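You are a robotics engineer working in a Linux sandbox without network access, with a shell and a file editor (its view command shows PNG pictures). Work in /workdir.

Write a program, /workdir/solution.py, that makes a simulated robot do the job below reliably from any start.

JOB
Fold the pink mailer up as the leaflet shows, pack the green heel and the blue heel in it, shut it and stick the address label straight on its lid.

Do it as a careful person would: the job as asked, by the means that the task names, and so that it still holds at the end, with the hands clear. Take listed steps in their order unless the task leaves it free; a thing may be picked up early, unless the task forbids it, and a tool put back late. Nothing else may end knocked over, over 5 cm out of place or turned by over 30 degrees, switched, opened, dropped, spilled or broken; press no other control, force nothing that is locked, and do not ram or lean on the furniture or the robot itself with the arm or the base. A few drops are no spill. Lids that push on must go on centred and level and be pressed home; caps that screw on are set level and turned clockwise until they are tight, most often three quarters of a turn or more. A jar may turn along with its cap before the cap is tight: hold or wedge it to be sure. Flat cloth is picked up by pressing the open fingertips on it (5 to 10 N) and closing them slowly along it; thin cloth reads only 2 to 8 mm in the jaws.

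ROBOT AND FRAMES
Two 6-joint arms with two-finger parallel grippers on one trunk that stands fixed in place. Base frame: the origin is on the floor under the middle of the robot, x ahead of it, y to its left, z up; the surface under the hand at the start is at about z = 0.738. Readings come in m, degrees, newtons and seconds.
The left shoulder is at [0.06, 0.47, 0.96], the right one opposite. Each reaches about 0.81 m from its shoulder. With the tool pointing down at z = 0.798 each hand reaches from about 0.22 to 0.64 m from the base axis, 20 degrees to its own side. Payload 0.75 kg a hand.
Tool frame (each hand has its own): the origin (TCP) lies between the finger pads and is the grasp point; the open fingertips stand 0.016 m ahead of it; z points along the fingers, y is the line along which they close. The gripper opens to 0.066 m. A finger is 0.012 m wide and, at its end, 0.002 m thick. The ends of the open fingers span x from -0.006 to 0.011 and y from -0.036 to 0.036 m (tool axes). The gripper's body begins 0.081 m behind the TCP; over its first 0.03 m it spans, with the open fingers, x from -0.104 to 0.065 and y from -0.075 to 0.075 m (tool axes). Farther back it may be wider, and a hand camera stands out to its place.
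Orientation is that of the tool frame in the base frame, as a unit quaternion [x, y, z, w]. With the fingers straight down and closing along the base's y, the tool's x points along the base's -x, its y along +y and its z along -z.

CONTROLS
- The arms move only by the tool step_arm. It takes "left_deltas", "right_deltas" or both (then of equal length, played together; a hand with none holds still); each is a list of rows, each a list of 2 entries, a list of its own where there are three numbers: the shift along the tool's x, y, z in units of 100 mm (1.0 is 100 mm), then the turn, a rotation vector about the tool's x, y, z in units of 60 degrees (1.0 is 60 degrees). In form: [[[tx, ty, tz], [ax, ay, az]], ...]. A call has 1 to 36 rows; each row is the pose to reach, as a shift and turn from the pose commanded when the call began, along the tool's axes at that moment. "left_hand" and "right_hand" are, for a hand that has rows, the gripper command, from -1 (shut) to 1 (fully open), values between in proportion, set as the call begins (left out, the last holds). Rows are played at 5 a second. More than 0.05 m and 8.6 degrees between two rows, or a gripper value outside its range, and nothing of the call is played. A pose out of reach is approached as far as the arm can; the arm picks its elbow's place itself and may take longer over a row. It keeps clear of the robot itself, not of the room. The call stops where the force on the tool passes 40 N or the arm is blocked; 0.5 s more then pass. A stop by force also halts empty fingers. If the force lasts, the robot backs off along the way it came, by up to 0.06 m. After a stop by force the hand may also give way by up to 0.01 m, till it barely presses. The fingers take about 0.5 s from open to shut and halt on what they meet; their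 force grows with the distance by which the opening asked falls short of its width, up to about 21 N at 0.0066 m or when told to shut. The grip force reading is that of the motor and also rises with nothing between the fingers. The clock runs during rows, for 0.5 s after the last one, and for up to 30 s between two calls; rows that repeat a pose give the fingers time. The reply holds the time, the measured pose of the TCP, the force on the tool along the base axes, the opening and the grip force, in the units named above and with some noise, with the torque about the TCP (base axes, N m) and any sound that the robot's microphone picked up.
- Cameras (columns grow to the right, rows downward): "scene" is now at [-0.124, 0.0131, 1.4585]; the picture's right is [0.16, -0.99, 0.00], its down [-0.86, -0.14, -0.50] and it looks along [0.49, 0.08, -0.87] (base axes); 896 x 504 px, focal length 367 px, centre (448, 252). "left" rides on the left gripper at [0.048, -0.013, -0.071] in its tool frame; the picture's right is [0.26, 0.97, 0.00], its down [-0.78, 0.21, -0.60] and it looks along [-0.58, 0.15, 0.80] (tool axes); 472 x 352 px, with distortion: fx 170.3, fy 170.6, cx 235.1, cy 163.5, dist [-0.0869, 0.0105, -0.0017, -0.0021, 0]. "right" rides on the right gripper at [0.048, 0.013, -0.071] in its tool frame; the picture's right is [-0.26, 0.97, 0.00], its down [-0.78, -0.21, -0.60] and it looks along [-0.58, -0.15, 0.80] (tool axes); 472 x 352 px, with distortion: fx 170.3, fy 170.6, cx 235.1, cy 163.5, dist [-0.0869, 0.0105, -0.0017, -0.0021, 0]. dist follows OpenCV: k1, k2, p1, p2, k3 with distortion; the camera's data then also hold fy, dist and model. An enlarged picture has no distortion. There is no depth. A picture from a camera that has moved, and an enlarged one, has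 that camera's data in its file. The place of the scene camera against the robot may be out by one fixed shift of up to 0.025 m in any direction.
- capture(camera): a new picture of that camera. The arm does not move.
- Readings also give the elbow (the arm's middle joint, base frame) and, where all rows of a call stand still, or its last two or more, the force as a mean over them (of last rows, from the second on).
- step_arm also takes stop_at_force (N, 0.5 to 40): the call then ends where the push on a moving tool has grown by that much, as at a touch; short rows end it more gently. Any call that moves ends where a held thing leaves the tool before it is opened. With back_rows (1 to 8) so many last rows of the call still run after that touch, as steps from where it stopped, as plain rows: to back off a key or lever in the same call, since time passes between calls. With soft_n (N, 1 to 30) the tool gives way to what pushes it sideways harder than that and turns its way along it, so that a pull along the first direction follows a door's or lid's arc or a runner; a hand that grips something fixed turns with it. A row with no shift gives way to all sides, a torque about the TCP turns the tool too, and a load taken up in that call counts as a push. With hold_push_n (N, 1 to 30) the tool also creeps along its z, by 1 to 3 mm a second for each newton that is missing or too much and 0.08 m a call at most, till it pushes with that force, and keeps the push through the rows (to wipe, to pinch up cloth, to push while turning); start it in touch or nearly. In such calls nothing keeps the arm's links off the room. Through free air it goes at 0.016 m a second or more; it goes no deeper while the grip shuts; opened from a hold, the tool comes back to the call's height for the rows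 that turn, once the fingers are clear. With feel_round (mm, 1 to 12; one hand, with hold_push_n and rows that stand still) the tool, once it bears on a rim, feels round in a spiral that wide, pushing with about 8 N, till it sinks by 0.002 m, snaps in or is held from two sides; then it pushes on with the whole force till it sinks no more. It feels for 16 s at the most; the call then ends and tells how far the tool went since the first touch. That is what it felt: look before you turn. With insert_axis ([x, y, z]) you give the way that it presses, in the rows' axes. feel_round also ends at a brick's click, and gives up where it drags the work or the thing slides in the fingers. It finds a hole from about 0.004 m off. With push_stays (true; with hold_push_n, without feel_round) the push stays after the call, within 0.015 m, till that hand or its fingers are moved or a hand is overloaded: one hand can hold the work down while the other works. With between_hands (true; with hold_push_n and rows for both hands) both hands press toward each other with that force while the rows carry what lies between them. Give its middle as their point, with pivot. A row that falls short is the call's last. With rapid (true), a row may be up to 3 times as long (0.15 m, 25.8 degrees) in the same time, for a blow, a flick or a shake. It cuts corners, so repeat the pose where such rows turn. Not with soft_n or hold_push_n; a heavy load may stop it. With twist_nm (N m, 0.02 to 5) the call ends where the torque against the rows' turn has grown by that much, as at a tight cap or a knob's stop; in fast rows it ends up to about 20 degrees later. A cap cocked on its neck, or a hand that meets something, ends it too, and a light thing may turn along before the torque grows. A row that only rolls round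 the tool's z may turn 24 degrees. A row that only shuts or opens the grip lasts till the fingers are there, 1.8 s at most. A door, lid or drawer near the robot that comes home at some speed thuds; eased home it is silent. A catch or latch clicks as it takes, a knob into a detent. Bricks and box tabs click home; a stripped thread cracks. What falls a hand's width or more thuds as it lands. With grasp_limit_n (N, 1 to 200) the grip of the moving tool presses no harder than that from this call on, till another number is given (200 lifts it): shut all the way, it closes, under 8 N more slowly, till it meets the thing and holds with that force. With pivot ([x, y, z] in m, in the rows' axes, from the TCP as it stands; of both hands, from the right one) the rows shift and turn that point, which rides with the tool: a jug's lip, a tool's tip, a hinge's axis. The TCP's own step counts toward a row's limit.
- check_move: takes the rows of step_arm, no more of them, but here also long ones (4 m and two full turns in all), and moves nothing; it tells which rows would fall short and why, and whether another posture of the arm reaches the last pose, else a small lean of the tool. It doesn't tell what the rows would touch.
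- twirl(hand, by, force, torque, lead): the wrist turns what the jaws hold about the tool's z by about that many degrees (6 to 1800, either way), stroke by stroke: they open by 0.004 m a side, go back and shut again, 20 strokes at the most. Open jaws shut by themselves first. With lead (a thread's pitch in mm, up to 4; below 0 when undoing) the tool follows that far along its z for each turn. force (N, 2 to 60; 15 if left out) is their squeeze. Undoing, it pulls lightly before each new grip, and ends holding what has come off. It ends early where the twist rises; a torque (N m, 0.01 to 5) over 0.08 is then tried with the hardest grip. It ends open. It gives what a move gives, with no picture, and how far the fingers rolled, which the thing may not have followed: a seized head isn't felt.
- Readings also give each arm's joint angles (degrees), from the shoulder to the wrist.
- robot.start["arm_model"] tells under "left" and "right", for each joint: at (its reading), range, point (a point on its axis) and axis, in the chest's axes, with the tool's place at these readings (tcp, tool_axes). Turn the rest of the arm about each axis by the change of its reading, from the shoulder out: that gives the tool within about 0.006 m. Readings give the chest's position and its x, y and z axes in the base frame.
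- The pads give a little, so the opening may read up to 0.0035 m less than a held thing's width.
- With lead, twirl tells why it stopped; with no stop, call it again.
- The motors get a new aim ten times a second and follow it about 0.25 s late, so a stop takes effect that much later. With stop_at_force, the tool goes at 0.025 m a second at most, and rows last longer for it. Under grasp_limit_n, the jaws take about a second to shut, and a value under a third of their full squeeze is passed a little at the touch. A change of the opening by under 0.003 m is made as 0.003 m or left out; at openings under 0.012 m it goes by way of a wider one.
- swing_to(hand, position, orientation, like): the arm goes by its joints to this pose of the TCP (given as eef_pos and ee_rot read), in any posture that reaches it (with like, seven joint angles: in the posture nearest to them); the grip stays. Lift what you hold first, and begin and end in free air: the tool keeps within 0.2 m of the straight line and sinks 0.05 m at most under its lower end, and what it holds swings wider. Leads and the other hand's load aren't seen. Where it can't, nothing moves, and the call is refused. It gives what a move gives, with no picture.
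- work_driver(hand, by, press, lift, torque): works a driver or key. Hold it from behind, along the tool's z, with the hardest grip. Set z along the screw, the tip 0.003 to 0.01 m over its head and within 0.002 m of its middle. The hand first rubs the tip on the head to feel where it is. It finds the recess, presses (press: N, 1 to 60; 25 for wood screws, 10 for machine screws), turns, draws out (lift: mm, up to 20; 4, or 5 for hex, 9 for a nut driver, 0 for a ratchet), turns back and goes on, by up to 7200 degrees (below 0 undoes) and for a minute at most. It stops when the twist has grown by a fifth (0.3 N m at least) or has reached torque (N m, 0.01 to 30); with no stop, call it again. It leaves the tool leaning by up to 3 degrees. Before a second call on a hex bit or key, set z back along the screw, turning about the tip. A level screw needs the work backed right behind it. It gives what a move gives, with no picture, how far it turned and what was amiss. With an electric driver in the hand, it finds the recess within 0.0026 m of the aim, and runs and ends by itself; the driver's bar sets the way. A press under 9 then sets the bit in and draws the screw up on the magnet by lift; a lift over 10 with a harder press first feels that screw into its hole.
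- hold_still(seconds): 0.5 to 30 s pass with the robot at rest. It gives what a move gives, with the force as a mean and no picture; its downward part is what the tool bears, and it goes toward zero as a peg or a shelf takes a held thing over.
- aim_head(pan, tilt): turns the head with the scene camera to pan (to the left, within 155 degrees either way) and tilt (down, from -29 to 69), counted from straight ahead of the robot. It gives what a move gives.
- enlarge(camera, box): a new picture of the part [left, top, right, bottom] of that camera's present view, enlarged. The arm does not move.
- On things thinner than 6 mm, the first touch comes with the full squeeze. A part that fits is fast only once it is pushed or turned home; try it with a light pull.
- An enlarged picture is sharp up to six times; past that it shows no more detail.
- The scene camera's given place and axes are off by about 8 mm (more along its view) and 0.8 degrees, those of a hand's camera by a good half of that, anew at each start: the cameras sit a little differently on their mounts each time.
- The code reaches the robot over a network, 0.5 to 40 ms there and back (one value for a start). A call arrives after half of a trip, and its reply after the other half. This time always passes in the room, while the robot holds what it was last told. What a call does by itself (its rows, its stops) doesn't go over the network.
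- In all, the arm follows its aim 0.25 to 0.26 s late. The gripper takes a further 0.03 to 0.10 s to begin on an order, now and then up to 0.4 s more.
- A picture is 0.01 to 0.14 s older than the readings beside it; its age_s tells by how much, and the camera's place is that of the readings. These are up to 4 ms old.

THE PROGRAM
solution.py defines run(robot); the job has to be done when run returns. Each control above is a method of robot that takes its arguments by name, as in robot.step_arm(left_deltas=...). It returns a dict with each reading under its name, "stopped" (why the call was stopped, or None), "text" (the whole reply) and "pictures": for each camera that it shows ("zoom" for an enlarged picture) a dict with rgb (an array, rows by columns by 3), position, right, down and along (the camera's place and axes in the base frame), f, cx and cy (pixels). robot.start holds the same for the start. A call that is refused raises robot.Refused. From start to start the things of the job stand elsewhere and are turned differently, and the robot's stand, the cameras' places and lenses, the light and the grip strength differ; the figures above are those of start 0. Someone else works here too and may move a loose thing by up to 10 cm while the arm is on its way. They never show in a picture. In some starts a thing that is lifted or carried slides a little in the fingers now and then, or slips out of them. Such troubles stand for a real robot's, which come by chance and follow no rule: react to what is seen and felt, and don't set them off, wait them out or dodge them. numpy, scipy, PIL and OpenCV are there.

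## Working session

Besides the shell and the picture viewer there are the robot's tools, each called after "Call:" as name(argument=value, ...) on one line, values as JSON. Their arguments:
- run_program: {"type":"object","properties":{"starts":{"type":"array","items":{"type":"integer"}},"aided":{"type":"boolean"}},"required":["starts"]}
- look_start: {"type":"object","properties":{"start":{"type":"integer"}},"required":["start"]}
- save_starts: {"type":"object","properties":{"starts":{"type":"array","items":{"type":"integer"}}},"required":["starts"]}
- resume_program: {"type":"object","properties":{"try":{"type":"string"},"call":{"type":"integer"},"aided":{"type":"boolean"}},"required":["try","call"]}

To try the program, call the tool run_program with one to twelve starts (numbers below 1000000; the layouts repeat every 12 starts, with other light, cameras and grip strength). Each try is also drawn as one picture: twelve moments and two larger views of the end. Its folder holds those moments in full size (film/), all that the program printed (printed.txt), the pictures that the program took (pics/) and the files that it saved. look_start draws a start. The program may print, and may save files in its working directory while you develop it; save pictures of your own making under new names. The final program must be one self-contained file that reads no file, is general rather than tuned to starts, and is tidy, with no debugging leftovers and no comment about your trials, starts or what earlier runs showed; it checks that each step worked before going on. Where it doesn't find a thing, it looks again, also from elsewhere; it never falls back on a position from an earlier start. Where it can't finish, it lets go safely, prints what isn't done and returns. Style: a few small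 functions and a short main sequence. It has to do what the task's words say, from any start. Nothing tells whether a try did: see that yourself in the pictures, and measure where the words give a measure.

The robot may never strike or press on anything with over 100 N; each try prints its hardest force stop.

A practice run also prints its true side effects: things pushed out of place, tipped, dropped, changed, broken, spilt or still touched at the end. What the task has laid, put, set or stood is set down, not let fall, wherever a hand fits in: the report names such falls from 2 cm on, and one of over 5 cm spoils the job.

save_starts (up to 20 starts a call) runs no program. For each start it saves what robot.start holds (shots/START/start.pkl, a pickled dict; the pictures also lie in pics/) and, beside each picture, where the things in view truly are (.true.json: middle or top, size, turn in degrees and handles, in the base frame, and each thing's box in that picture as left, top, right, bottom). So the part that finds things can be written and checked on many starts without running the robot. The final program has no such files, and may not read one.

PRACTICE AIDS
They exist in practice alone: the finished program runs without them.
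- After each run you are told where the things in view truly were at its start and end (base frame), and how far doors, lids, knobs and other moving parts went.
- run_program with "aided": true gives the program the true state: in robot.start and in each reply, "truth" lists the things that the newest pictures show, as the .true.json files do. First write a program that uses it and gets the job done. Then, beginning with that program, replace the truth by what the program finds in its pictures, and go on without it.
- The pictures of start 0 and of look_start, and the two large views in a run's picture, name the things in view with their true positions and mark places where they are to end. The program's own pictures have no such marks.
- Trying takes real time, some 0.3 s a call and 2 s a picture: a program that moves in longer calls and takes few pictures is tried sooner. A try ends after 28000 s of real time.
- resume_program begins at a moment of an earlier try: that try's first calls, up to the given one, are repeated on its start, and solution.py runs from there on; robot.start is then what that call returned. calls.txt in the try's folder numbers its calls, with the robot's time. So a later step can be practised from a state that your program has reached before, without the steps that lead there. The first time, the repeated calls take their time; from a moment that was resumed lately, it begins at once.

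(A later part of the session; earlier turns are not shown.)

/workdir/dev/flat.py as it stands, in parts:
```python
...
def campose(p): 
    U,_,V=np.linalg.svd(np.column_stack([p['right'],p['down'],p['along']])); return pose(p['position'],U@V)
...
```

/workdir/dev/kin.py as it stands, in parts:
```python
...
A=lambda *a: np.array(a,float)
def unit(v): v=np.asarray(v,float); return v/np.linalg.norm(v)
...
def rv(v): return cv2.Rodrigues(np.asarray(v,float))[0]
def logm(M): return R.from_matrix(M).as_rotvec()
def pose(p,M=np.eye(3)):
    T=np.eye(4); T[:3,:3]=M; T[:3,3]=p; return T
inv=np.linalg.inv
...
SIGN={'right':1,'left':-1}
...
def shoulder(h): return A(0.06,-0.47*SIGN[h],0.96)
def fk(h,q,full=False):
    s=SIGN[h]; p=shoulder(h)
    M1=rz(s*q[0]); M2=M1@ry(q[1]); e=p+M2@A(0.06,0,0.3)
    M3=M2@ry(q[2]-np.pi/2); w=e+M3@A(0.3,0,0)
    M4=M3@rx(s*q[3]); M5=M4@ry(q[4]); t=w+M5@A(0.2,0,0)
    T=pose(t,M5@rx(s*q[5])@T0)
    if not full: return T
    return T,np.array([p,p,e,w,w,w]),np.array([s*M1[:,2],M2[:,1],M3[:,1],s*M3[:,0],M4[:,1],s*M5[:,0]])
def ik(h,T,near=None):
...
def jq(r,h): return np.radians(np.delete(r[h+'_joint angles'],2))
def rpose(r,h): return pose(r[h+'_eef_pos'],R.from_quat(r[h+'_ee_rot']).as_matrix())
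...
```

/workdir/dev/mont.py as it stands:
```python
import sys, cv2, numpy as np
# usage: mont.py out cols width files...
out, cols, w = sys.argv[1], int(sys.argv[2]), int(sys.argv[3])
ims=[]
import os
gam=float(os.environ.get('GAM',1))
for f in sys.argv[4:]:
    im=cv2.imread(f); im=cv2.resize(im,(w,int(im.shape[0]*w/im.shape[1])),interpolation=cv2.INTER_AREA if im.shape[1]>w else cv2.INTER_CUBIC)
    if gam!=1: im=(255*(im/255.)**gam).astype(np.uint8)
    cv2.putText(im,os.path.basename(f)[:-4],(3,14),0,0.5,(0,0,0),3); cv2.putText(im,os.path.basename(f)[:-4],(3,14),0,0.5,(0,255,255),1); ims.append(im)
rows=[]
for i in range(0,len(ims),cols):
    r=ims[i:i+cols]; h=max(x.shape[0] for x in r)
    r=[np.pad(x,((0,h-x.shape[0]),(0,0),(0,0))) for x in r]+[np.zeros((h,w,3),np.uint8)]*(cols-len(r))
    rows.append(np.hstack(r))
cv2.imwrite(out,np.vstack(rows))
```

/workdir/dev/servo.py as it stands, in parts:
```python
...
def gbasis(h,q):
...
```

```bash
cd /workdir/dev; cat > calfit.py <<'EOF'
from kin import *
from servo import gbasis
from scipy.optimize import least_squares
np.set_printoptions(precision=2)
for run in ['004_start3','004_start16']:
    tr,log,pics=pickle.load(open(f'../runs/{run}/cal.pkl','rb')); out=pickle.load(open(f'{run}.pkl','rb'))
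    for h in SIGN:
        looks=[]; n=0; L=[l for l in log if l[0]==h]; i=0
        for n in range(1,23):
            looks.append(L[i]); i+=4 if n%3==0 else 1
        O=[o for o in out if o[0]==h]
        D=[]
        for (hh,path,r),(hh,C,Ct,good,n) in zip(looks,O):
            if good<0.9*n or good<150: continue
            q=jq(r,h); Tr=rpose(r,h); 
            qc=ik(h,path[-1],q); qp=ik(h,path[-5],q)
            s=np.zeros(6) if qc is None or qp is None else np.clip((qc-qp)/.01,-1,1)
            D.append((q,Tr,C,Ct,s,gbasis(h,q)))
        X=np.mean([inv(d[1])@d[2] for d in D],0); U,_,V=np.linalg.svd(X[:3,:3]); X[:3,:3]=U@V
        print(run,h,len(D),'mount',X[:3,3]*1000, 'fk-vs-read',np.std([(inv(fk(h,d[0]))@d[2])[:3,3]*1000 for d in D],0))
        def model(x,d,use):
            q,Tr,C,Ct,s,B=d
            tau=B@A(0.6,0.9,0.3,0.5,0)
            dq=x[:6]+use[0]*x[12:18]*tau+use[1]*x[18:24]*s+use[3]*x[30:36]*np.tanh(tau/0.1)
            Bs=pose(shoulder(h))@pose(use[2]*x[24:27],rv(use[2]*x[27:30]))@pose(-shoulder(h))
            return Bs@fk(h,q+dq)@inv(fk(h,q))@C@pose(x[6:9],rv(x[9:12]))
        for use in [(0,0,0,0),(1,0,0,0),(1,1,0,0),(1,0,1,0),(1,0,0,1),(1,1,1,1)]:
            def res(x):
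                e=[]
                for d in D:
                    E=inv(d[3])@model(x,d,use); e+=list(E[:3,3]*1000)+list(logm(E[:3,:3])*200)
                return np.r_[e,x*10]
            r=least_squares(res,np.zeros(36)); e=r.fun[:-36].reshape(-1,6); x=r.x
            print(use,'rms mm',e[:,:3].std().round(2),'deg',np.degrees(e[:,3:].std()/200).round(2),'off',np.degrees(x[:6]), 'flex',np.degrees(x[13:17]) if use[0] else '', ('cam',x[6:9]*1000) if use==(1,0,0,0) else '', np.degrees(x[18:24]) if use==(1,1,0,0) else '',np.degrees(x[30:36]) if use==(1,0,0,1) else '')
EOF
python3 calfit.py | sed 's/array//g'
```

```text
004_start3 right 22 mount [ 47.63  12.84 -71.72] fk-vs-read [0.19 0.32 0.26]
(0, 0, 0, 0) rms mm 0.86 deg 0.13 off [ 0.02  0.54 -0.66 -0.71  1.01  0.06] flex    
(1, 0, 0, 0) rms mm 0.74 deg 0.15 off [ 0.04  0.79 -0.37 -0.85  1.03  0.  ] flex [-0.02 -0.07 -0.85  0.51] ('cam', ([-5.48, -0.62, 14.62]))  
(1, 1, 0, 0) rms mm 0.7 deg 0.15 off [ 0.06  0.91 -0.53 -0.87  1.   -0.22] flex [-0.02 -0.04 -1.02  0.57]  [-0.06 -0.   -0.   -0.06 -0.   -0.04] 
(1, 0, 1, 0) rms mm 0.39 deg 0.05 off [ 0.22  0.3   0.28 -0.55  0.67 -1.64] flex [-0.01 -0.01 -0.08  0.09]   
(1, 0, 0, 1) rms mm 0.74 deg 0.15 off [ 0.04  0.39 -0.19 -0.85  1.03 -0.  ] flex [-0.02 -0.07 -0.87  0.79]   [-0.    0.39 -0.19  0.   -0.05  0.  ]
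(1, 1, 1, 1) rms mm 0.38 deg 0.06 off [ 0.21  0.16  0.17 -0.55  0.67 -1.62] flex [-0.01 -0.02  0.11 -0.3 ]   
004_start3 left 22 mount [ 49.1  -12.6  -71.72] fk-vs-read [0.34 0.29 0.27]
(0, 0, 0, 0) rms mm 1.16 deg 0.25 off [ 0.92 -0.7   0.95 -1.03 -1.82  3.09] flex    
(1, 0, 0, 0) rms mm 1.12 deg 0.23 off [ 0.92 -0.97  0.36 -1.01 -1.83  2.56] flex [0.02 0.14 0.74 0.35] ('cam', ([ 1.72, -2.12,  7.32]))  
(1, 1, 0, 0) rms mm 1.09 deg 0.23 off [ 0.91 -0.99  0.41 -1.01 -1.77  2.46] flex [0.02 0.13 0.9  0.35]  [0.04 0.08 0.07 0.03 0.05 0.01] 
(1, 0, 1, 0) rms mm 0.37 deg 0.06 off [-0.03  0.4  -0.23 -0.79 -1.32 -0.22] flex [-0.03 -0.01  0.16 -0.08]   
(1, 0, 0, 1) rms mm 1.12 deg 0.23 off [ 0.92 -0.48  0.18 -1.01 -1.84  2.54] flex [0.02 0.14 1.08 0.93]   [ 0.   -0.48  0.18 -0.07 -0.11  0.  ]
(1, 1, 1, 1) rms mm 0.35 deg 0.06 off [-0.03  0.17 -0.08 -0.77 -1.3  -0.18] flex [-0.03 -0.04  0.48 -0.36]   
004_start16 right 22 mount [ 47.72  12.9  -71.63] fk-vs-read [0.23 0.34 0.28]
(0, 0, 0, 0) rms mm 0.75 deg 0.13 off [-0.17 -0.38  0.39  1.83 -0.77 -1.11] flex    
(1, 0, 0, 0) rms mm 0.7 deg 0.13 off [-0.19 -0.29 -0.76  1.98 -0.78 -0.89] flex [-0.02  0.26  0.61 -0.65] ('cam', ([-5.41, -0.55,  3.05]))  
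(1, 1, 0, 0) rms mm 0.64 deg 0.13 off [-0.18 -0.06 -0.58  1.95 -0.82 -0.9 ] flex [-0.04  0.22  0.46 -0.48]  [-0.03 -0.01 -0.08 -0.01 -0.03 -0.05] 
(1, 0, 1, 0) rms mm 0.32 deg 0.05 off [-0.13  0.34 -1.12  1.55 -0.51  0.03] flex [-0.02  0.11  0.17  0.38]   
(1, 0, 0, 1) rms mm 0.69 deg 0.13 off [-0.19 -0.13 -0.41  1.97 -0.79 -0.88] flex [-0.02  0.27  1.   -0.41]   [ 0.   -0.13 -0.41 -0.13 -0.05  0.  ]
(1, 1, 1, 1) rms mm 0.28 deg 0.05 off [-0.13  0.26 -0.56  1.57 -0.54 -0.08] flex [-0.03  0.11  0.13  0.95]   
004_start16 left 22 mount [ 49.08 -12.64 -71.68] fk-vs-read [0.4  0.34 0.27]
(0, 0, 0, 0) rms mm 1.24 deg 0.2 off [ 1.49  0.38 -0.64 -3.99  0.75  2.22] flex    
(1, 0, 0, 0) rms mm 1.16 deg 0.21 off [ 1.48  0.37 -0.04 -3.99  0.92  2.28] flex [ 0.   -0.16 -0.17  0.67] ('cam', ([-0.12, -1.48,  3.58]))  
(1, 1, 0, 0) rms mm 1.14 deg 0.22 off [ 1.48  0.35 -0.26 -3.98  0.92  2.32] flex [ 0.   -0.11 -0.13  0.58]  [ 0.    0.03  0.05  0.01 -0.01 -0.02] 
(1, 0, 1, 0) rms mm 0.44 deg 0.08 off [ 0.51 -0.89  0.34 -3.86  0.75  1.28] flex [ 0.02 -0.07 -0.19  0.1 ]   
(1, 0, 0, 1) rms mm 1.17 deg 0.21 off [ 1.48  0.18 -0.01 -3.99  0.91  2.29] flex [ 0.   -0.16 -0.56  0.87]   [-0.    0.18 -0.01  0.09 -0.06  0.  ]
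(1, 1, 1, 1) rms mm 0.43 deg 0.08 off [ 0.51 -0.5   0.19 -3.87  0.78  1.27] flex [ 0.02 -0.08 -0.44 -0.02]   
```

```bash
cd /workdir/dev; cat > calfit2.py <<'EOF'
from kin import *
from servo import gbasis
from scipy.optimize import least_squares
np.set_printoptions(precision=1)
for run in ['004_start3','004_start16']:
    tr,log,pics=pickle.load(open(f'../runs/{run}/cal.pkl','rb')); out=pickle.load(open(f'{run}.pkl','rb'))
    for h in SIGN:
        looks=[]; n=0; L=[l for l in log if l[0]==h]; i=0
        for n in range(1,23):
            looks.append(L[i]); i+=4 if n%3==0 else 1
        O=[o for o in out if o[0]==h]
        D=[]
        for (hh,path,r),(hh,C,Ct,good,n) in zip(looks,O):
            q=jq(r,h); Tr=rpose(r,h); 
            D.append((q,Tr,C,Ct,gbasis(h,q)))
        X=np.mean([inv(d[1])@d[2] for d in D],0); U,_,V=np.linalg.svd(X[:3,:3]); X[:3,:3]=U@V
        print(run,h)
        def model(x,d,use):
            q,Tr,C,Ct,B=d
            q=ik(h,C@inv(X),q)
            tau=B@A(0.6,0.9,0.3,0.5,0)
            dq=x[:6]+use[0]*x[12:18]*tau
            Bs=pose(shoulder(h))@pose(use[1]*x[24:27],rv(use[2]*x[27:30]))@pose(-shoulder(h))
            T,P,Ax=fk(h,q+dq,True)
            T[:3,3]+=use[3]*(x[18]*unit(P[2]-P[1])+x[19]*unit(P[3]-P[2]))
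            return Bs@T@pose(x[6:9],rv(x[9:12]))@X
        for use in [(0,1,0,0),(0,0,1,0),(0,1,1,0),(0,1,1,1),(1,1,1,0)]:
            def res(x):
                e=[]
                for d in D:
                    E=inv(d[3])@model(x,d,use); e+=list(E[:3,3]*1000)+list(logm(E[:3,:3])*200)
                return np.r_[e,x*10,x[9:12]*100]
            r=least_squares(res,np.zeros(30)); e=r.fun[:-33].reshape(-1,6); x=r.x
            print(use,e[:,:3].std().round(2),np.degrees(e[:,3:].std()/200).round(2),'off',np.degrees(x[:6]),'cam',x[6:9]*1000,np.degrees(x[9:12]),'base',x[24:27]*1000,np.degrees(x[27:30]),x[18:20]*1000 if use[3] else '',np.degrees(x[13:17]).round(2).tolist() if use[0] else '')
EOF
python3 calfit2.py | sed 's/array//g'
```

```text
004_start3 right
(0, 1, 0, 0) 0.46 0.07 off [ 0.4  0.   0.3 -0.7  0.6 -3.2] cam [-6.4 -4.6 13.8] [-0.1  0.4 -0. ] base [ 4.9 -0.4  1.1] [0. 0. 0.]  
(0, 0, 1, 0) 0.83 0.14 off [ 0.   0.6 -0.7 -0.6  1.  -3.5] cam [-6.5 -4.9 12.6] [-0.1  0.4 -0. ] base [ 0. -0. -0.] [-0.1 -0.2  0. ]  
(0, 1, 1, 0) 0.39 0.05 off [ 0.2  0.1  0.3 -0.5  0.7 -3.2] cam [-6.4 -4.6 13.5] [-0.1  0.4 -0. ] base [ 5.4 -0.4  0.3] [-0.  -0.3  0.2]  
(0, 1, 1, 1) 0.34 0.05 off [ 0.2  0.2  0.3 -0.5  0.6 -3.2] cam [-6.2 -4.7 11.2] [-0.1  0.4 -0. ] base [7.2 2.5 0.1] [-0.  -0.3  0.2] [-2.7 -1.5] 
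(1, 1, 1, 0) 0.39 0.05 off [ 0.2  0.3  0.3 -0.6  0.7 -3.2] cam [-6.4 -4.6 13.6] [-0.1  0.4 -0. ] base [ 5.1 -0.6  0.8] [-0.  -0.2  0.2]  [-0.01, -0.01, -0.11, 0.08]
004_start3 left
(0, 1, 0, 0) 0.51 0.08 off [-0.1  0.1 -0.2 -1.1 -1.4 -0.4] cam [-2.   0.9  5.8] [0.5 0.4 0. ] base [-9.7 -3.2 -0.7] [0. 0. 0.]  
(0, 0, 1, 0) 1.11 0.15 off [ 0.4 -0.6  0.9 -0.6 -1.7  0.3] cam [-2.3 -0.   7.6] [ 0.6  0.4 -0. ] base [ 0. -0.  0.] [ 0.3 -0.5 -0.4]  
(0, 1, 1, 0) 0.39 0.07 off [-0.  -0.1 -0.2 -0.8 -1.3 -0.4] cam [-2.1  0.7  5.7] [0.6 0.4 0. ] base [-8.7 -2.8 -1.5] [ 0.3 -0.1  0. ]  
(0, 1, 1, 1) 0.34 0.07 off [-0.  -0.1 -0.1 -0.8 -1.3 -0.4] cam [-1.7  0.7  3.6] [0.6 0.4 0. ] base [-6.7 -5.6 -2.2] [ 0.2 -0.2  0. ] [-2.2 -1.8] 
(1, 1, 1, 0) 0.37 0.06 off [-0.   0.4 -0.2 -0.8 -1.3 -0.4] cam [-2.2  0.8  6. ] [0.6 0.4 0. ] base [-9.1 -2.4 -0.5] [ 0.2 -0.2  0. ]  [-0.03, -0.01, 0.11, -0.11]
004_start16 right
(0, 1, 0, 0) 0.41 0.05 off [-0.2 -0.1 -0.5  1.7 -0.4 -0.3] cam [ 0.  -5.2  3. ] [-0.4  0.3 -0. ] base [-2.2 -2.1 -1.8] [0. 0. 0.]  
(0, 0, 1, 0) 0.73 0.13 off [-0.1 -0.6  0.4  1.7 -0.8 -0.5] cam [ 0.4 -5.4  2.9] [-0.3  0.2 -0. ] base [ 0. -0.  0.] [-0.1  0.3 -0.1]  
(0, 1, 1, 0) 0.34 0.04 off [-0.1 -0.1 -0.6  1.6 -0.4 -0.3] cam [ 0.  -5.2  3.3] [-0.3  0.3 -0. ] base [-2.7 -2.  -0.8] [ 0.   0.3 -0.1]  
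(0, 1, 1, 1) 0.24 0.04 off [-0.1 -0.1 -0.6  1.6 -0.5 -0.4] cam [ 0.3 -5.2  0.7] [-0.3  0.3 -0. ] base [-0.2  2.6 -2. ] [-0.   0.3 -0.1] [-2.6 -2.4] 
(1, 1, 1, 0) 0.32 0.05 off [-0.1  0.3 -1.1  1.6 -0.5 -0.3] cam [ 0.1 -5.2  3.5] [-0.3  0.3 -0. ] base [-2.8 -2.1 -0.3] [ 0.2  0.2 -0.1]  [-0.02, 0.11, 0.15, 0.37]
004_start16 left
(0, 1, 0, 0) 0.55 0.1 off [ 1.   0.   0.1 -4.   0.5  2.7] cam [-0.9  1.6  3.1] [-0.3 -0.3 -0. ] base [-0.7 -5.4  0.4] [0. 0. 0.]  
(0, 0, 1, 0) 1.25 0.13 off [ 0.7 -0.3 -0.7 -3.8  0.8  3.2] cam [-1.1  1.3  3.3] [-0.2 -0.3 -0. ] base [-0. -0. -0.] [ 0.6  0.3 -0.7]  
(0, 1, 1, 0) 0.46 0.08 off [ 0.5 -0.6  0.1 -3.9  0.7  2.8] cam [-1.   1.6  3. ] [-0.2 -0.3 -0. ] base [-0.1 -5.1 -0.3] [ 0.5  0.2 -0.5]  
(0, 1, 1, 1) 0.43 0.08 off [ 0.5 -0.6  0.1 -3.9  0.7  2.8] cam [-0.8  1.6  1.7] [-0.2 -0.3 -0. ] base [ 1.2 -6.5 -1.7] [ 0.5  0.2 -0.5] [-0.7 -1.6] 
(1, 1, 1, 0) 0.45 0.08 off [ 0.5 -0.9  0.3 -3.9  0.8  2.8] cam [-1.   1.6  3. ] [-0.2 -0.3 -0. ] base [ 0.2 -5.  -0.8] [ 0.6  0.3 -0.5]  [0.02, -0.07, -0.16, 0.12]
```

```bash
cd /workdir
cd dev; cat > plate.py <<'EOF'
from kin import *
def ray(p,u,v): return p['along']+p['right']*(u-p['cx'])/p['f']+p['down']*(v-p['cy'])/p['f']
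def hit(p,u,v,z): d=ray(p,u,v); return p['position']+d*(z-p['position'][2])/d[2]
p=pickle.load(open('../shots/0/start.pkl','rb'))['pictures']['scene']
for z in (0.80,0.833): print(z,hit(p,180,238,z),hit(p,690,313,z))
print('leaflet foot',hit(p,361,127,.738),hit(p,510,146,.738), 'table far-left',hit(p,283,98,.738), 'table front',hit(p,890,352,.738))
for s,pts in [(2,[(340,210),(710,338),(890,322)]),(8,[(288,235),(780,380)])]:
    p=pickle.load(open(f'../shots/{s}/start.pkl','rb'))['pictures']['scene']; print(s,[hit(p,*x,.74) for x in pts])
import collections
ims=[]
for run in ['004_start3','004_start16']:
    tr,log,pics=pickle.load(open(f'../runs/{run}/cal.pkl','rb'))
    for h in SIGN:
        m=np.max([r['pictures']['zoom']['rgb'] for hh,r in pics if hh==h],0)
        ims.append(cv2.resize((255*(m[100:260,120:360,::-1]/255)**.6).astype(np.uint8),None,fx=3,fy=3,interpolation=cv2.INTER_CUBIC))
cv2.imwrite('../pics/m.png',np.vstack([np.hstack(ims[:2]),np.hstack(ims[2:])]))
EOF
python3 plate.py
```

```text
0.8 [0.1931 0.6366 0.8   ] [ 0.1879 -0.4002  0.8   ]
0.833 [0.1772 0.6053 0.833 ] [ 0.1723 -0.3795  0.833 ]
leaflet foot [0.6441 0.3818 0.738 ] [ 0.6356 -0.037   0.738 ] table far-left [0.7275 0.6447 0.738 ] table front [ 0.1949 -0.8123  0.738 ]
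2 [array([0.5617, 0.3109, 0.74  ]), array([ 0.1415, -0.6153,  0.74  ]), array([ 0.1712, -1.0646,  0.74  ])]
8 [array([0.5467, 0.5359, 0.74  ]), array([ 0.2433, -0.6545,  0.74  ])]
```

View /workdir/pics/m.png

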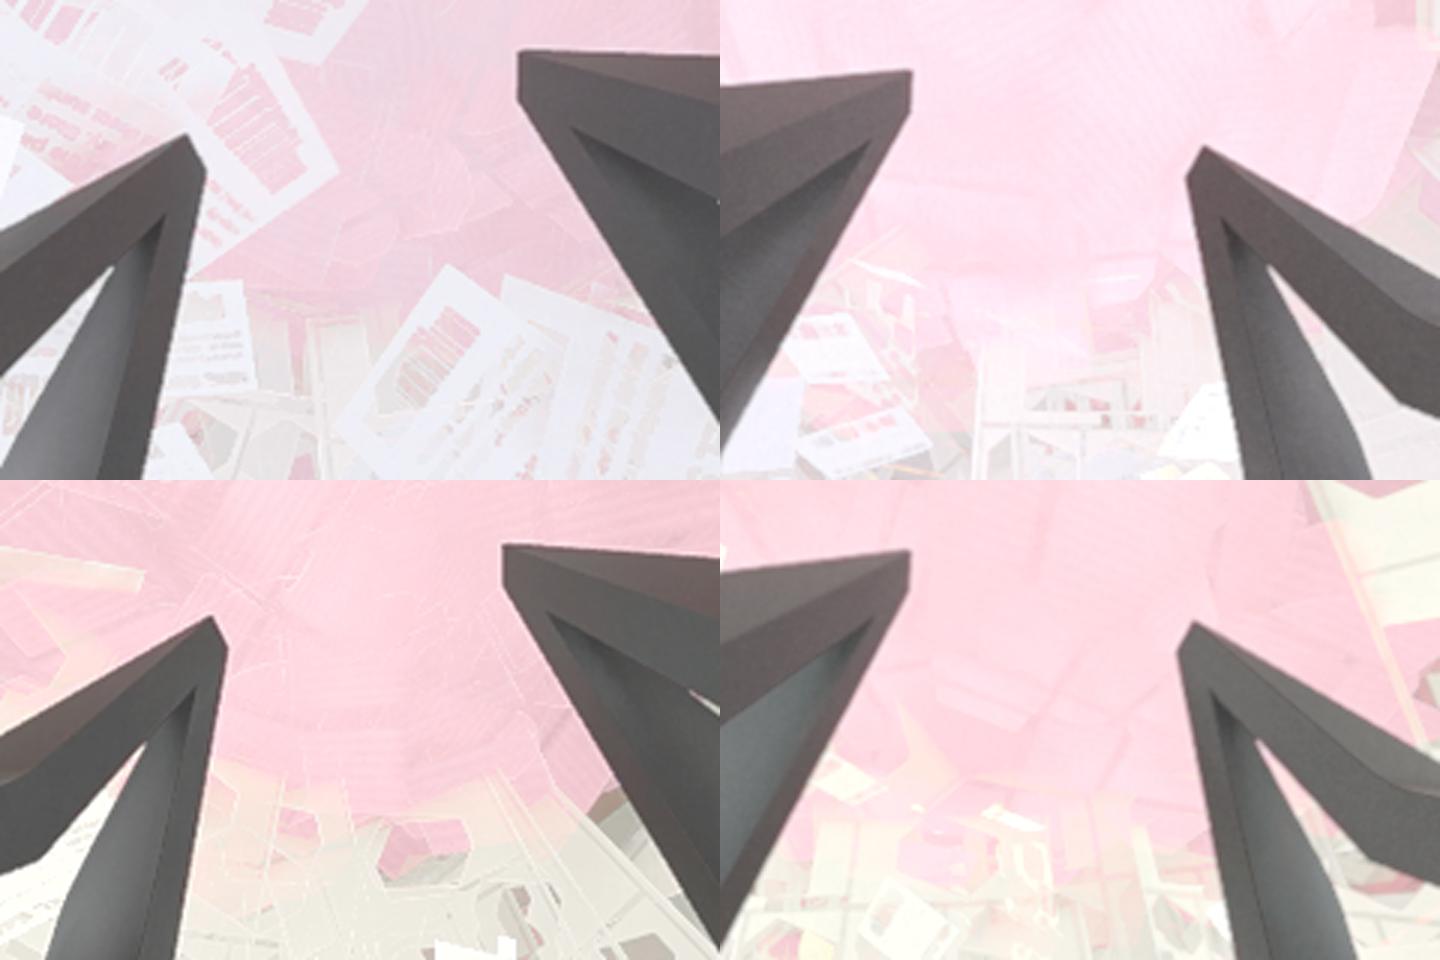

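```bash
cd /workdir/dev; cat > tips.py <<'EOF'
from kin import *
from flat import campose
np.set_printoptions(precision=1)
cam={('004_start3','right'):([-6.4,-4.6,13.5],[-.1,.4,0],[(186,133),(206,172),(519,50),(518,100),(0,259),(143,479),(719,56),(719,425)]),
('004_start3','left'):([-2.1,.7,5.7],[.6,.4,0],[(192,70),(190,108),(485,146),(466,180)]),
('004_start16','right'):([0,-5.2,3.3],[-.3,.3,0],[(212,136),(228,168),(503,64),(503,105),(0,272),(168,479),(719,79),(719,472)]),
('004_start16','left'):([-1,1.6,3],[-.2,-.3,0],[(191,70),(189,108),(475,141),(457,173)])}
for (run,h),(t,a,px) in cam.items():
    tr,log,pics=pickle.load(open(f'../runs/{run}/cal.pkl','rb')); out=pickle.load(open(f'{run}.pkl','rb'))
    L=[l for l in log if l[0]==h]; p=[r for hh,r in pics if hh==h][0]['pictures']['zoom']
    X=pose(A(*t)/1000,rv(np.radians(a)))@inv(rpose(L[0][2],h))@campose(p)
    o=[]
    for u,v in px[:4]:
        d=X[:3,:3]@A(((u+.5)/3-.5+120-p['cx'])/p['f'],((v+.5)/3-.5+100-p['cy'])/p['f'],1)
        o.append((X[:3,3]+d*(0.016-X[2,3])/d[2])*1000)
    print(run,h,*o)
EOF
python3 tips.py
```

```text
004_start3 right [  8.5 -32.4  16. ] [ -1.4 -32.6  16. ] [ 8.8 33.3 16. ] [-1.2 33.1 16. ]
004_start3 left [  9.  -32.5  16. ] [  0.3 -32.5  16. ] [ 8.1 33.5 16. ] [-1.8 33.4 16. ]
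004_start16 right [  8.2 -32.9  16. ] [ -1.1 -32.9  16. ] [ 8.4 33.2 16. ] [-1.2 32.9 16. ]
004_start16 left [  8.2 -32.4  16. ] [ -0.9 -32.3  16. ] [ 7.8 33.2 16. ] [-1.9 33.1 16. ]
```

```bash
cd /workdir/dev
cat > p1_math.py <<'EOF'
import cv2
import numpy as np
from scipy.ndimage import map_coordinates
from scipy.optimize import least_squares
from scipy.spatial.transform import Rotation

inv, norm, rad, deg = np.linalg.inv, np.linalg.norm, np.radians, np.degrees


class Failed(Exception):
    """A step could not be done."""


# ---------------------------------------------------------------- geometry

def vec(*a):
    return np.array(a, float)


def unit(v):
    return np.asarray(v, float) / norm(v)


def turn(rotvec):
    return cv2.Rodrigues(np.array(rotvec, float))[0]


def rx(a):
    c, s = np.cos(a), np.sin(a)
    return np.array([[1, 0, 0], [0, c, -s], [0, s, c]])


def ry(a):
    c, s = np.cos(a), np.sin(a)
    return np.array([[c, 0, s], [0, 1, 0], [-s, 0, c]])


def rz(a):
    c, s = np.cos(a), np.sin(a)
    return np.array([[c, -s, 0], [s, c, 0], [0, 0, 1]])


def rotvec(M):
    return Rotation.from_matrix(M).as_rotvec()


def pose(p=(0, 0, 0), M=np.eye(3)):
    T = np.eye(4)
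    T[:3, :3], T[:3, 3] = M, p
    return T


def small(x):
    """The pose made of a shift and a rotation vector."""
    return pose(x[:3], turn(x[3:6]))


def apply(T, points):
    return points @ T[:3, :3].T + T[:3, 3]


def axes(z, y):
    """Tool axes with the fingers along z, closing as nearly as may be along y."""
    z = unit(z)
    y = unit(y - z * (z @ y))
    return np.column_stack([np.cross(y, z), y, z])


def blend(A, B, t):
    return pose(A[:3, 3] * (1 - t) + B[:3, 3] * t, A[:3, :3] @ turn(t * rotvec(A[:3, :3].T @ B[:3, :3])))


def steps(A, B, step):
    angle = deg(norm(rotvec(A[:3, :3].T @ B[:3, :3])))
    return int(np.ceil(max(norm(A[:3, 3] - B[:3, 3]) / step, angle / 6, 1)))


def line(A, B, step=0.03):
    n = steps(A, B, step)
    return [blend(A, B, (i + 1) / n) for i in range(n)]


# ---------------------------------------------------------------- arms

SIDE = {'left': -1, 'right': 1}
TOOL = np.array([[0, 0, 1], [0, 1, 0], [-1, 0, 0.]])
TIP = pose((0.0035, 0, 0.016))
LIMITS = rad([[-175, 175], [-104, 70], [18, 175], [-175, 175], [-105, 126], [-175, 175]])


def shoulder(side):
    return vec(0.06, -0.47 * side, 0.96)


def links(side, q):
    """The tool's pose, and a point and a direction of each joint's axis."""
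    p, waist = shoulder(side), rz(side * q[0])
    upper = waist @ ry(q[1])
    fore = upper @ ry(q[2] - np.pi / 2)
    roll = fore @ rx(side * q[3])
    hand = roll @ ry(q[4])
    elbow = p + upper @ vec(0.06, 0, 0.3)
    wrist = elbow + 0.3 * fore[:, 0]
    T = pose(wrist + 0.2 * hand[:, 0], hand @ rx(side * q[5]) @ TOOL)
    return T, np.array([p, p, elbow, wrist, wrist, wrist]), np.array(
        [side * waist[:, 2], upper[:, 1], fore[:, 1], side * fore[:, 0], roll[:, 1], side * hand[:, 0]])


def fk(side, q):
    return links(side, q)[0]


def ik(side, T, near):
    w = T[:3, 3] - 0.2 * T[:3, 2] - shoulder(side)
    a, bend = np.hypot(0.06, 0.3), np.arctan2(0.06, 0.3)
    d = np.clip(norm(w), 0.05, a + 0.2999)
    waist = np.arctan2(w[1], w[0])
    q1 = np.arctan2(np.hypot(w[0], w[1]), w[2]) - np.arccos((a * a + d * d - 0.09) / (2 * a * d)) - bend
    q2 = np.pi - np.arccos((a * a + 0.09 - d * d) / (0.6 * a)) + bend
    N = (rz(waist) @ ry(q1 + q2 - np.pi / 2)).T @ T[:3, :3] @ TOOL.T
    both = [vec(side * waist, q1, q2, side * np.arctan2(k * N[1, 0], -k * N[2, 0]),
                k * np.arccos(np.clip(N[0, 0], -1, 1)), side * np.arctan2(k * N[0, 1], k * N[0, 2])) for k in (1, -1)]
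    return min(both, key=lambda q: abs(q[3] - near[3]) + abs(q[4] - near[4]))


def slack(q):
    """Degrees left to the nearest joint limit."""
    return deg(min((q - LIMITS[:, 0]).min(), (LIMITS[:, 1] - q).min()))


def jacobian(side, q):
    T, points, dirs = links(side, q)
    return np.cross(dirs, apply(T, TIP[:3, 3]) - points).T


def weight(side, q):
    """The torque of the arm's own weight at each joint."""
    T, points, dirs = links(side, q)
    masses = [(1, points[2], 0.7), (2, points[3], 0.7), (5, T[:3, 3] - 0.11 * T[:3, 2] - 0.01 * T[:3, 0], 0.7)]
    return sum(np.cross(dirs, p - points)[:, 2] * -9.81 * m * (np.arange(6) <= last) for last, p, m in masses)
EOF
cat > p2_rig.py <<'EOF'


class Arm:
    """One arm: how its readings relate to the truth, and how it trails its command."""

    def __init__(self, name):
        self.name, self.side = name, SIDE[name]
        self.error = np.zeros(18)
        self.sag = rad(vec(0, 0.14, 0.14, 0.2, 0.2, 0))
        self.friction = rad(vec(0.17, 0.6, 0.5, 0.17, 0.3, 0.25))
        self.bias = np.zeros(6)
        self.command = self.aim = self.q = self.width = None
        self.way = np.zeros(6)

    def base(self, error):
        return pose(shoulder(self.side)) @ small(error[6:12]) @ pose(-shoulder(self.side))

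    def tool(self, q, error):
        return self.base(error) @ fk(self.side, q + error[:6])

    def tip(self, q=None):
        """The true pose of the point midway between the fingertips."""
        return self.tool(self.q if q is None else q, self.error) @ TIP

    def joints(self, tip, near=None):
        T = inv(self.base(self.error)) @ tip @ inv(TIP)
        return ik(self.side, T, self.aim if near is None else near) - self.error[:6]

    def order(self, q, way):
        """The pose to command so that the joints come to q, moving in the directions way."""
        return fk(self.side, q - self.sag * weight(self.side, q) + self.friction * way + self.bias)

    def rows(self, joints, ways):
        start, rows = inv(self.command), []
        for q, way in zip(joints, ways):
            self.command = self.order(q, way)
            D = start @ self.command
            rows.append([(D[:3, 3] * 10).tolist(), (rotvec(D[:3, :3]) * 3 / np.pi).tolist()])
        return rows


class Rig:
    """The robot, moved by true fingertip poses."""

    def __init__(self, robot):
        self.robot = robot
        self.left, self.right = Arm('left'), Arm('right')
        self.arms = (self.left, self.right)
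        self.heard = []
        self.note(robot.start)

    def note(self, reply):
        self.reply = reply
        for arm in self.arms:
            if arm.name + '_eef_pos' in reply:
                read = np.delete(rad(reply[arm.name + '_joint angles']), 2)
                M = Rotation.from_quat(reply[arm.name + '_ee_rot']).as_matrix()
                arm.q = ik(arm.side, pose(reply[arm.name + '_eef_pos'], M), read)
                arm.width = reply[arm.name + '_width']
                arm.force = vec(*reply[arm.name + '_ft_force'])
        return reply

    def swing(self, arm, q):
        arm.command, arm.aim = arm.order(q, 0), q
        self.note(self.robot.swing_to(
            hand=arm.name, position=arm.command[:3, 3].tolist(), like=np.insert(deg(q), 2, 0).tolist(),
            orientation=Rotation.from_matrix(arm.command[:3, :3]).as_quat().tolist()))

    def send(self, plans, grips=None):
        """Plays joint paths, {arm: (joints, ways)}, of equal length."""
        count = len(next(iter(plans.values()))[0])
        for i in range(0, count, 36):
            call = {arm.name + '_deltas': arm.rows(q[i:i + 36], way[i:i + 36]) for arm, (q, way) in plans.items()}
            call.update({arm.name + '_hand': float(np.clip(w / 0.033 - 1, -1, 1)) for arm, w in (grips or {}).items()})
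            reply = self.note(self.robot.step_arm(**call))
            self.trace(plans, reply)
            if reply['stopped']:
                raise Failed(reply['stopped'])

    def trace(self, plans, reply):
        pass

    def play(self, paths, grips=None, rest=1):
        """Runs the tips along paths, {arm: poses}; a shorter path waits at its end."""
        count, plans = max(map(len, paths.values())) + rest, {}
        for arm, path in paths.items():
            joints, ways = [], []
            for T in path:
                q = arm.joints(T)
                if slack(q) < 0:
                    raise Failed(f'the {arm.name} hand cannot reach {T[:3, 3].round(3)} {deg(q).round()}')
                arm.way = np.clip(arm.way + (q - arm.aim) / rad(0.05), -1, 1)
                arm.aim = q
                joints.append(q)
                ways.append(arm.way)
            plans[arm] = (joints + joints[-1:] * (count - len(path)), ways + ways[-1:] * (count - len(path)))
        self.send(plans, grips)

    def go(self, arm, *poses, step=0.03, grip=None, rest=1):
        path = [arm.tip(arm.aim)]
        for T in poses:
            path += line(path[-1], T, step)
        self.play({arm: path[1:]}, None if grip is None else {arm: grip}, rest)

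    def grip(self, arm, width, rows=4):
        self.send({arm: ([arm.aim] * rows, [arm.way] * rows)}, {arm: width})

    def miss(self, arm):
        return arm.tip()[:3, 3] - arm.tip(arm.aim)[:3, 3]

    def settle(self, arm, within=0.0008):
        """Takes out what friction has left of the way, in free air."""
        for _ in range(4):
            if norm(self.miss(arm)) < within:
                break
            e = arm.aim - arm.q
            along = e * arm.way > 0
            arm.bias = arm.bias + np.where(along, 0.8 * e, 0)
            arm.way = np.where(abs(e) > rad(0.06), np.sign(e), arm.way)
            self.send({arm: ([arm.aim] * 2, [arm.way] * 2)})

    def picture(self, camera, box=(0, 0, 472, 352)):
        reply = self.robot.enlarge(camera=camera, box=[int(b) for b in box])
        self.reply = reply
        return View(reply['pictures']['zoom'])
EOF
cat > p3_see.py <<'EOF'


# ---------------------------------------------------------------- pictures

class View:
    """An undistorted picture with its camera's pose."""

    def __init__(self, picture):
        self.rgb = np.asarray(picture['rgb'], np.float32)
        self.f, self.centre = picture['f'], vec(picture['cx'], picture['cy'])
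        U, _, V = np.linalg.svd(np.column_stack([picture['right'], picture['down'], picture['along']]))
        self.camera = pose(picture['position'], U @ V)

    def pixels(self, points):
        """Where points given in the camera's frame fall."""
        return points[..., :2] / np.maximum(points[..., 2:], 1e-3) * self.f + self.centre


HALF_OUTLINE = [
    [(13, -114), (85, -114), (85, -112.5), (109, -110.5), (134, -96.3), (134, -60.5), (130, -56.7)],
    [(132, -55.3), (149.2, -55.3), (149.2, -51.5), (214, -48), (214, -39)], [(214, -18), (214, 18)],
    [(214, 39), (214, 48), (149.2, 51.5), (149.2, 55.3), (132, 55.3)],
    [(130, 56.7), (134, 60.5), (134, 96.3), (109, 110.5), (85, 112.5)],
    [(87, 119), (95, 123), (105, 131), (115, 142.5), (128.3, 162), (128.3, 194.5), (77, 213), (77, 220), (72.2, 220),
     (72.2, 252), (70.5, 260.4), (65.8, 267.6), (58.6, 272.3), (50.2, 274), (0, 274)],
    [(79.3, 17), (79.3, 39), (83.7, 39), (83.7, 17)], [(79.3, -39), (79.3, -17), (83.7, -17), (83.7, -39)]]


def outline():
    """Points along the flat blank's cut edges, and their outward normals."""
    points, normals = [], []
    for chain in HALF_OUTLINE:
        for a, b in zip(np.array(chain), np.array(chain[1:])):
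            n, t = int(norm(b - a) / 3), unit(b - a)
            for k in range(n if n > 1 else 0):
                x, y = a + (b - a) * (k + 0.5) / n
                points += [(x, y, 3), (-x, y, 3)]
                normals += [(t[1], -t[0], 0), (-t[1], -t[0], 0)]
    return np.array(points) / 1000, np.array(normals)


def fit_flat(view, T, reaches=(40, 25, 14, 8, 5, 3, 3)):
    """Refines the flat blank's pose T in the camera's frame; also gives the share of edge points that fit."""
    P, N = outline()
    smooth = cv2.GaussianBlur(view.rgb, (0, 0), 1.5)
    light = cv2.GaussianBlur(view.rgb @ np.float32([0.4, 0, 0.6]), (0, 0), 1)
    pink = np.float32((smooth @ vec(1, -2, 1) / (smooth.sum(2) + 30) > 0.05) & (smooth[..., 2] > 90))
    dark = np.float32(smooth.max(2) < 45)
    for reach in reaches:
        X = apply(T, P)
        u = view.pixels(X)
        t = view.pixels(apply(T, P + 1e-4 * np.cross([0, 0, 1], N))) - u
        n = t[:, ::-1] * (1, -1) / (norm(t, axis=1, keepdims=True) + 1e-12)
        n *= np.sign((n * (view.pixels(apply(T, P + 1e-4 * N)) - u)).sum(1))[:, None]
        s = np.arange(-reach - 4, reach + 4.01, 0.5)
        S = u[:, None] + s[None, :, None] * n[:, None]
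        v, pk, dk = (map_coordinates(im, [S[..., 1], S[..., 0]], order=1, mode='nearest') for im in (light, pink, dark))
        G = (v[:, 7:-9] - v[:, 9:-7]) * (pk[:, :-16] > 0.5) * (dk[:, 16:] < 0.5)
        k = np.clip((G * (1 - 0.5 * abs(s[8:-8]) / reach)).argmax(1), 1, G.shape[1] - 2)
        a, b, c = (G[np.arange(len(k)), k + j] for j in (-1, 0, 1))
        found = u + n * (s[8:-8][k] + 0.5 * np.clip(0.5 * (a - c) / np.minimum(a - 2 * b + c, -1e-6), -1, 1))[:, None]
        ok = (X[:, 2] > 0.03) & (u > 5).all(1) & (u < vec(*light.shape[::-1]) - 5).all(1) & (b > 6)
        if ok.sum() < 60:
            return T, 0

        def off(x):
            return ((view.pixels(apply(T @ small(x), P[ok])) - found[ok]) * n[ok]).sum(1)
        fit = least_squares(off, np.zeros(6), loss='cauchy', f_scale=max(0.5, reach / 5), x_scale=[1e-3] * 3 + [1e-2] * 3)
        T = T @ small(fit.x)
    good = (abs(off(np.zeros(6))) < 1).sum()
    return T, good / max(ok.sum(), 200)


def flat_pose(x, y, yaw, z):
    return pose((x, y, z), rz(yaw))


ERROR_SPREAD = np.r_[rad([0.5, 0.5, 0.6, 2, 1.2, 2.5]), [0.005] * 3, rad([0.3] * 3), [0.005] * 3, rad([0.5] * 3)]


def calibrate(rig, sights, box):
    """Fits both arms' errors and the blank's place to sights: (arm, joints, camera mount, blank in camera)."""
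    def unpack(x):
        return {arm: x[4 + 18 * i:22 + 18 * i] * ERROR_SPREAD for i, arm in enumerate(rig.arms)}

    def off(x):
        errors, B, out = unpack(x), flat_pose(*x[:4]), [x[4:] * 0.4]
        for arm, q, mount, seen in sights:
            E = inv(arm.tool(q, errors[arm]) @ small(errors[arm][12:]) @ mount) @ B @ inv(seen)
            out += [E[:3, 3] * 1000, rotvec(E[:3, :3]) * 250]
        return np.concatenate(out)
    start = np.r_[box[:2, 3], np.arctan2(box[1, 0], box[0, 0]), box[2, 3], np.zeros(36)]
    fit = least_squares(off, start, loss='soft_l1', x_scale=np.r_[[0.005] * 4, np.ones(36)])
    for arm, error in unpack(fit.x).items():
        arm.error = error
    return flat_pose(*fit.x[:4]), np.std(fit.fun[36:])
EOF
cat > d_dev.py <<'EOF'


# ---------------------------------------------------------------- DEV
import pickle, base64, zlib, time
np.set_printoptions(precision=1, suppress=True, linewidth=200)
NAMES = ['front wall', 'back wall', 'lid', 'tuck flap'] + [s + ' ' + n for s in ('left', 'right') for n in ('front ear', 'back ear', 'outer wall', 'wall top', 'inner wall', 'lid wing')]
SHORT = ['F', 'B', 'L', 'T'] + [s + n for s in 'lr' for n in ('fe', 'be', 'o', 't', 'i', 'w')]


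def true_box(reply):
    for t in reply.get('truth') or []:
        if t['name'] == 'pink mailer':
            return flat_pose(*t['centre'][:2], rad(t['yaw']), t['centre'][2] - 0.0015)


class DevRig(Rig):
    calls = 0
    log = []
    verbose = False

    def trace(self, plans, reply):
        self.log.append(({a.name: (a.q.copy(), a.aim.copy(), a.way.copy(), a.command.copy(), a.bias.copy(), a.force.copy()) for a in plans}))
        for l in reply['text'].split('\n'):
            if not l.startswith(('left_', 'right_', 'chest', 'head', 'clock', 'right joints', 'left joints')):
                print('   !', l[:150])

    def say(self, tag, *arms, truth=True):
        s = tag
        B = inv(self.box)
        for a in arms:
            s += f' | {a.name[0]} at {apply(B, a.tip()[:3, 3]) * 1000} miss {B[:3, :3] @ self.miss(a) * 1000} F {B[:3, :3] @ a.force} w{a.width * 1000:.1f}'
        if truth:
            tr = {t['name'].replace('pink mailer ', ''): t for t in self.reply.get('truth') or []}
            s += ' | ' + ' '.join(f"{k}{tr[n]['now']:.0f}" for n, k in zip(NAMES, SHORT) if n in tr and abs(tr[n]['now']) > 0.6)
            if 'pink mailer' in tr:
                m = tr['pink mailer']
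                s += f" box {m['centre']} {m['yaw']} t{m['tilt']}"
        print(s)

    def shot(self, tag, *arms, at=(0, 0.04, 0.04), w=110, cam='scene'):
        if cam == 'scene':
            u = self.scene.pixels(apply(inv(self.scene.camera) @ self.box, vec(*at)))
            v = self.picture('scene', (u[0] - w, u[1] - w * 9 / 16, u[0] + w, u[1] + w * 9 / 16))
        else:
            v = self.picture(cam)
        DevRig.n = getattr(DevRig, 'n', 0) + 1
        cv2.imwrite(f's{DevRig.n:02d}_{tag.replace(" ", "_")}.jpg', v.rgb[..., ::-1].astype(np.uint8))
        self.say(tag, *arms)
        return v

    def save(self, name):
        state = {k: v for k, v in self.__dict__.items() if k not in ('robot', 'reply')}
        if 'scene' in state:
            self.scene.rgb = None
        pickle.dump(zlib.compress(pickle.dumps({k: ({'_obj': type(v).__name__, **v.__dict__} if hasattr(v, '__dict__') else v) for k, v in state.items() if k != 'arms'})), open(f'state_{name}.pkl', 'wb'))
        print('STATE', name, 'after call', self.robot.count)

    def load(self):
        for k, v in pickle.loads(zlib.decompress(base64.b64decode(STATE))).items():
            if isinstance(v, dict) and '_obj' in v:
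                o = globals()[v['_obj']].__new__(globals()[v['_obj']])
                o.__dict__.update({a: b for a, b in v.items() if a != '_obj'})
                v = o
            setattr(self, k, v)
        self.arms = (self.left, self.right)


class Counted:
    def __init__(self, robot, count=0):
        self._r, self.count, self.start, self.Refused = robot, count, robot.start, robot.Refused

    def __getattr__(self, k):
        f = getattr(self._r, k)

        def call(**kw):
            self.count += 1
            return f(**kw)
        return call
EOF
cat > build.py <<'EOF'
"""build.py exp.py [run_dir state_name]: concatenates the parts into ../solution.py"""
import sys, glob, base64, pickle, re, os
os.chdir(os.path.dirname(os.path.abspath(__file__)))
src=''.join(open(f).read() for f in sorted(glob.glob('p[0-9]_*.py')))+open('d_dev.py').read()
if len(sys.argv)>2:
    run=sys.argv[2]
    n=re.findall(rf'STATE {sys.argv[3]} after call (\d+)',open(f'../runs/{run}/printed.txt').read())[-1]
    src+=f"\nSTATE={base64.b64encode(pickle.load(open(f'../runs/{run}/state_{sys.argv[3]}.pkl','rb')))!r}\nCOUNT={n}\n"
    print('resume',run,'call',n)
else: src+="\nSTATE=None\nCOUNT=0\n"
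open('lib.py','w').write(src)
open('../solution.py','w').write(src+open(sys.argv[1]).read())
EOF
cat > e1.py <<'EOF'

def home(arm):
    return pose((0.30, -0.40 * arm.side, 1.0), axes(vec(0, 0, -1), vec(0, 1, 0)))


def run(robot):
    rig = DevRig(Counted(robot))
    rng = np.random.default_rng(1)
    box = true_box(robot.start)
    for arm in rig.arms:
        rig.swing(arm, arm.joints(home(arm), arm.q))
    rig.robot.aim_head(pan=3, tilt=55)
    rig.scene = View(rig.robot.capture(camera='scene')['pictures']['scene'])
    sights = []
    for arm in rig.arms:
        n = 0
        while n < 9:
            tilt, az = rad(rng.uniform(0, 55)), rng.uniform(-np.pi, np.pi)
            z = vec(np.sin(tilt) * np.cos(az), np.sin(tilt) * np.sin(az), -np.cos(tilt))
            M = axes(z, vec(0, 1, 0)) @ rz(rng.uniform(-2.5, 2.5))
            p = apply(box, vec(0, .05, 0)) + vec(*rng.uniform(-.06, .06, 2), 0) - M @ vec(-.3, 0, .95) * rng.uniform(.11, .2)
            T = pose(p, M)
            if p[2] < 0.84 or not .27 < p[0] < .46 or not .27 < (p - .13 * z)[0] < .5: continue
            if any(slack(q := arm.joints(P)) < 6 or q[4] < .3 or abs(q[3]) > 1.6 for P in line(arm.tip(arm.aim), T)): continue
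            rig.go(arm, T, rest=2); n += 1
            v = rig.picture(arm.name)
            mount = inv(fk(arm.side, arm.q)) @ v.camera
            seen, share = fit_flat(v, inv(v.camera) @ box)
            if share > .8: sights.append((arm, arm.q, mount, seen))
            print(arm.name, round(share, 2), rig.miss(arm) * 1000, deg(arm.q - arm.aim).round(2).tolist(), arm.way, weight(arm.side, arm.q))
        rig.go(arm, home(arm))
    t = time.time()
    rig.box, rms = calibrate(rig, sights, box)
    print(time.time() - t, rms, (rig.box - box)[:3, 3] * 1000)
    for arm in rig.arms: print(deg(arm.error[:6]), arm.error[6:9] * 1000, arm.error[12:15] * 1000)
    rig.save('cal')
    pickle.dump(rig.log, open('log.pkl', 'wb'))
EOF
python3 build.py e1.py
```

```text
(no output)
```

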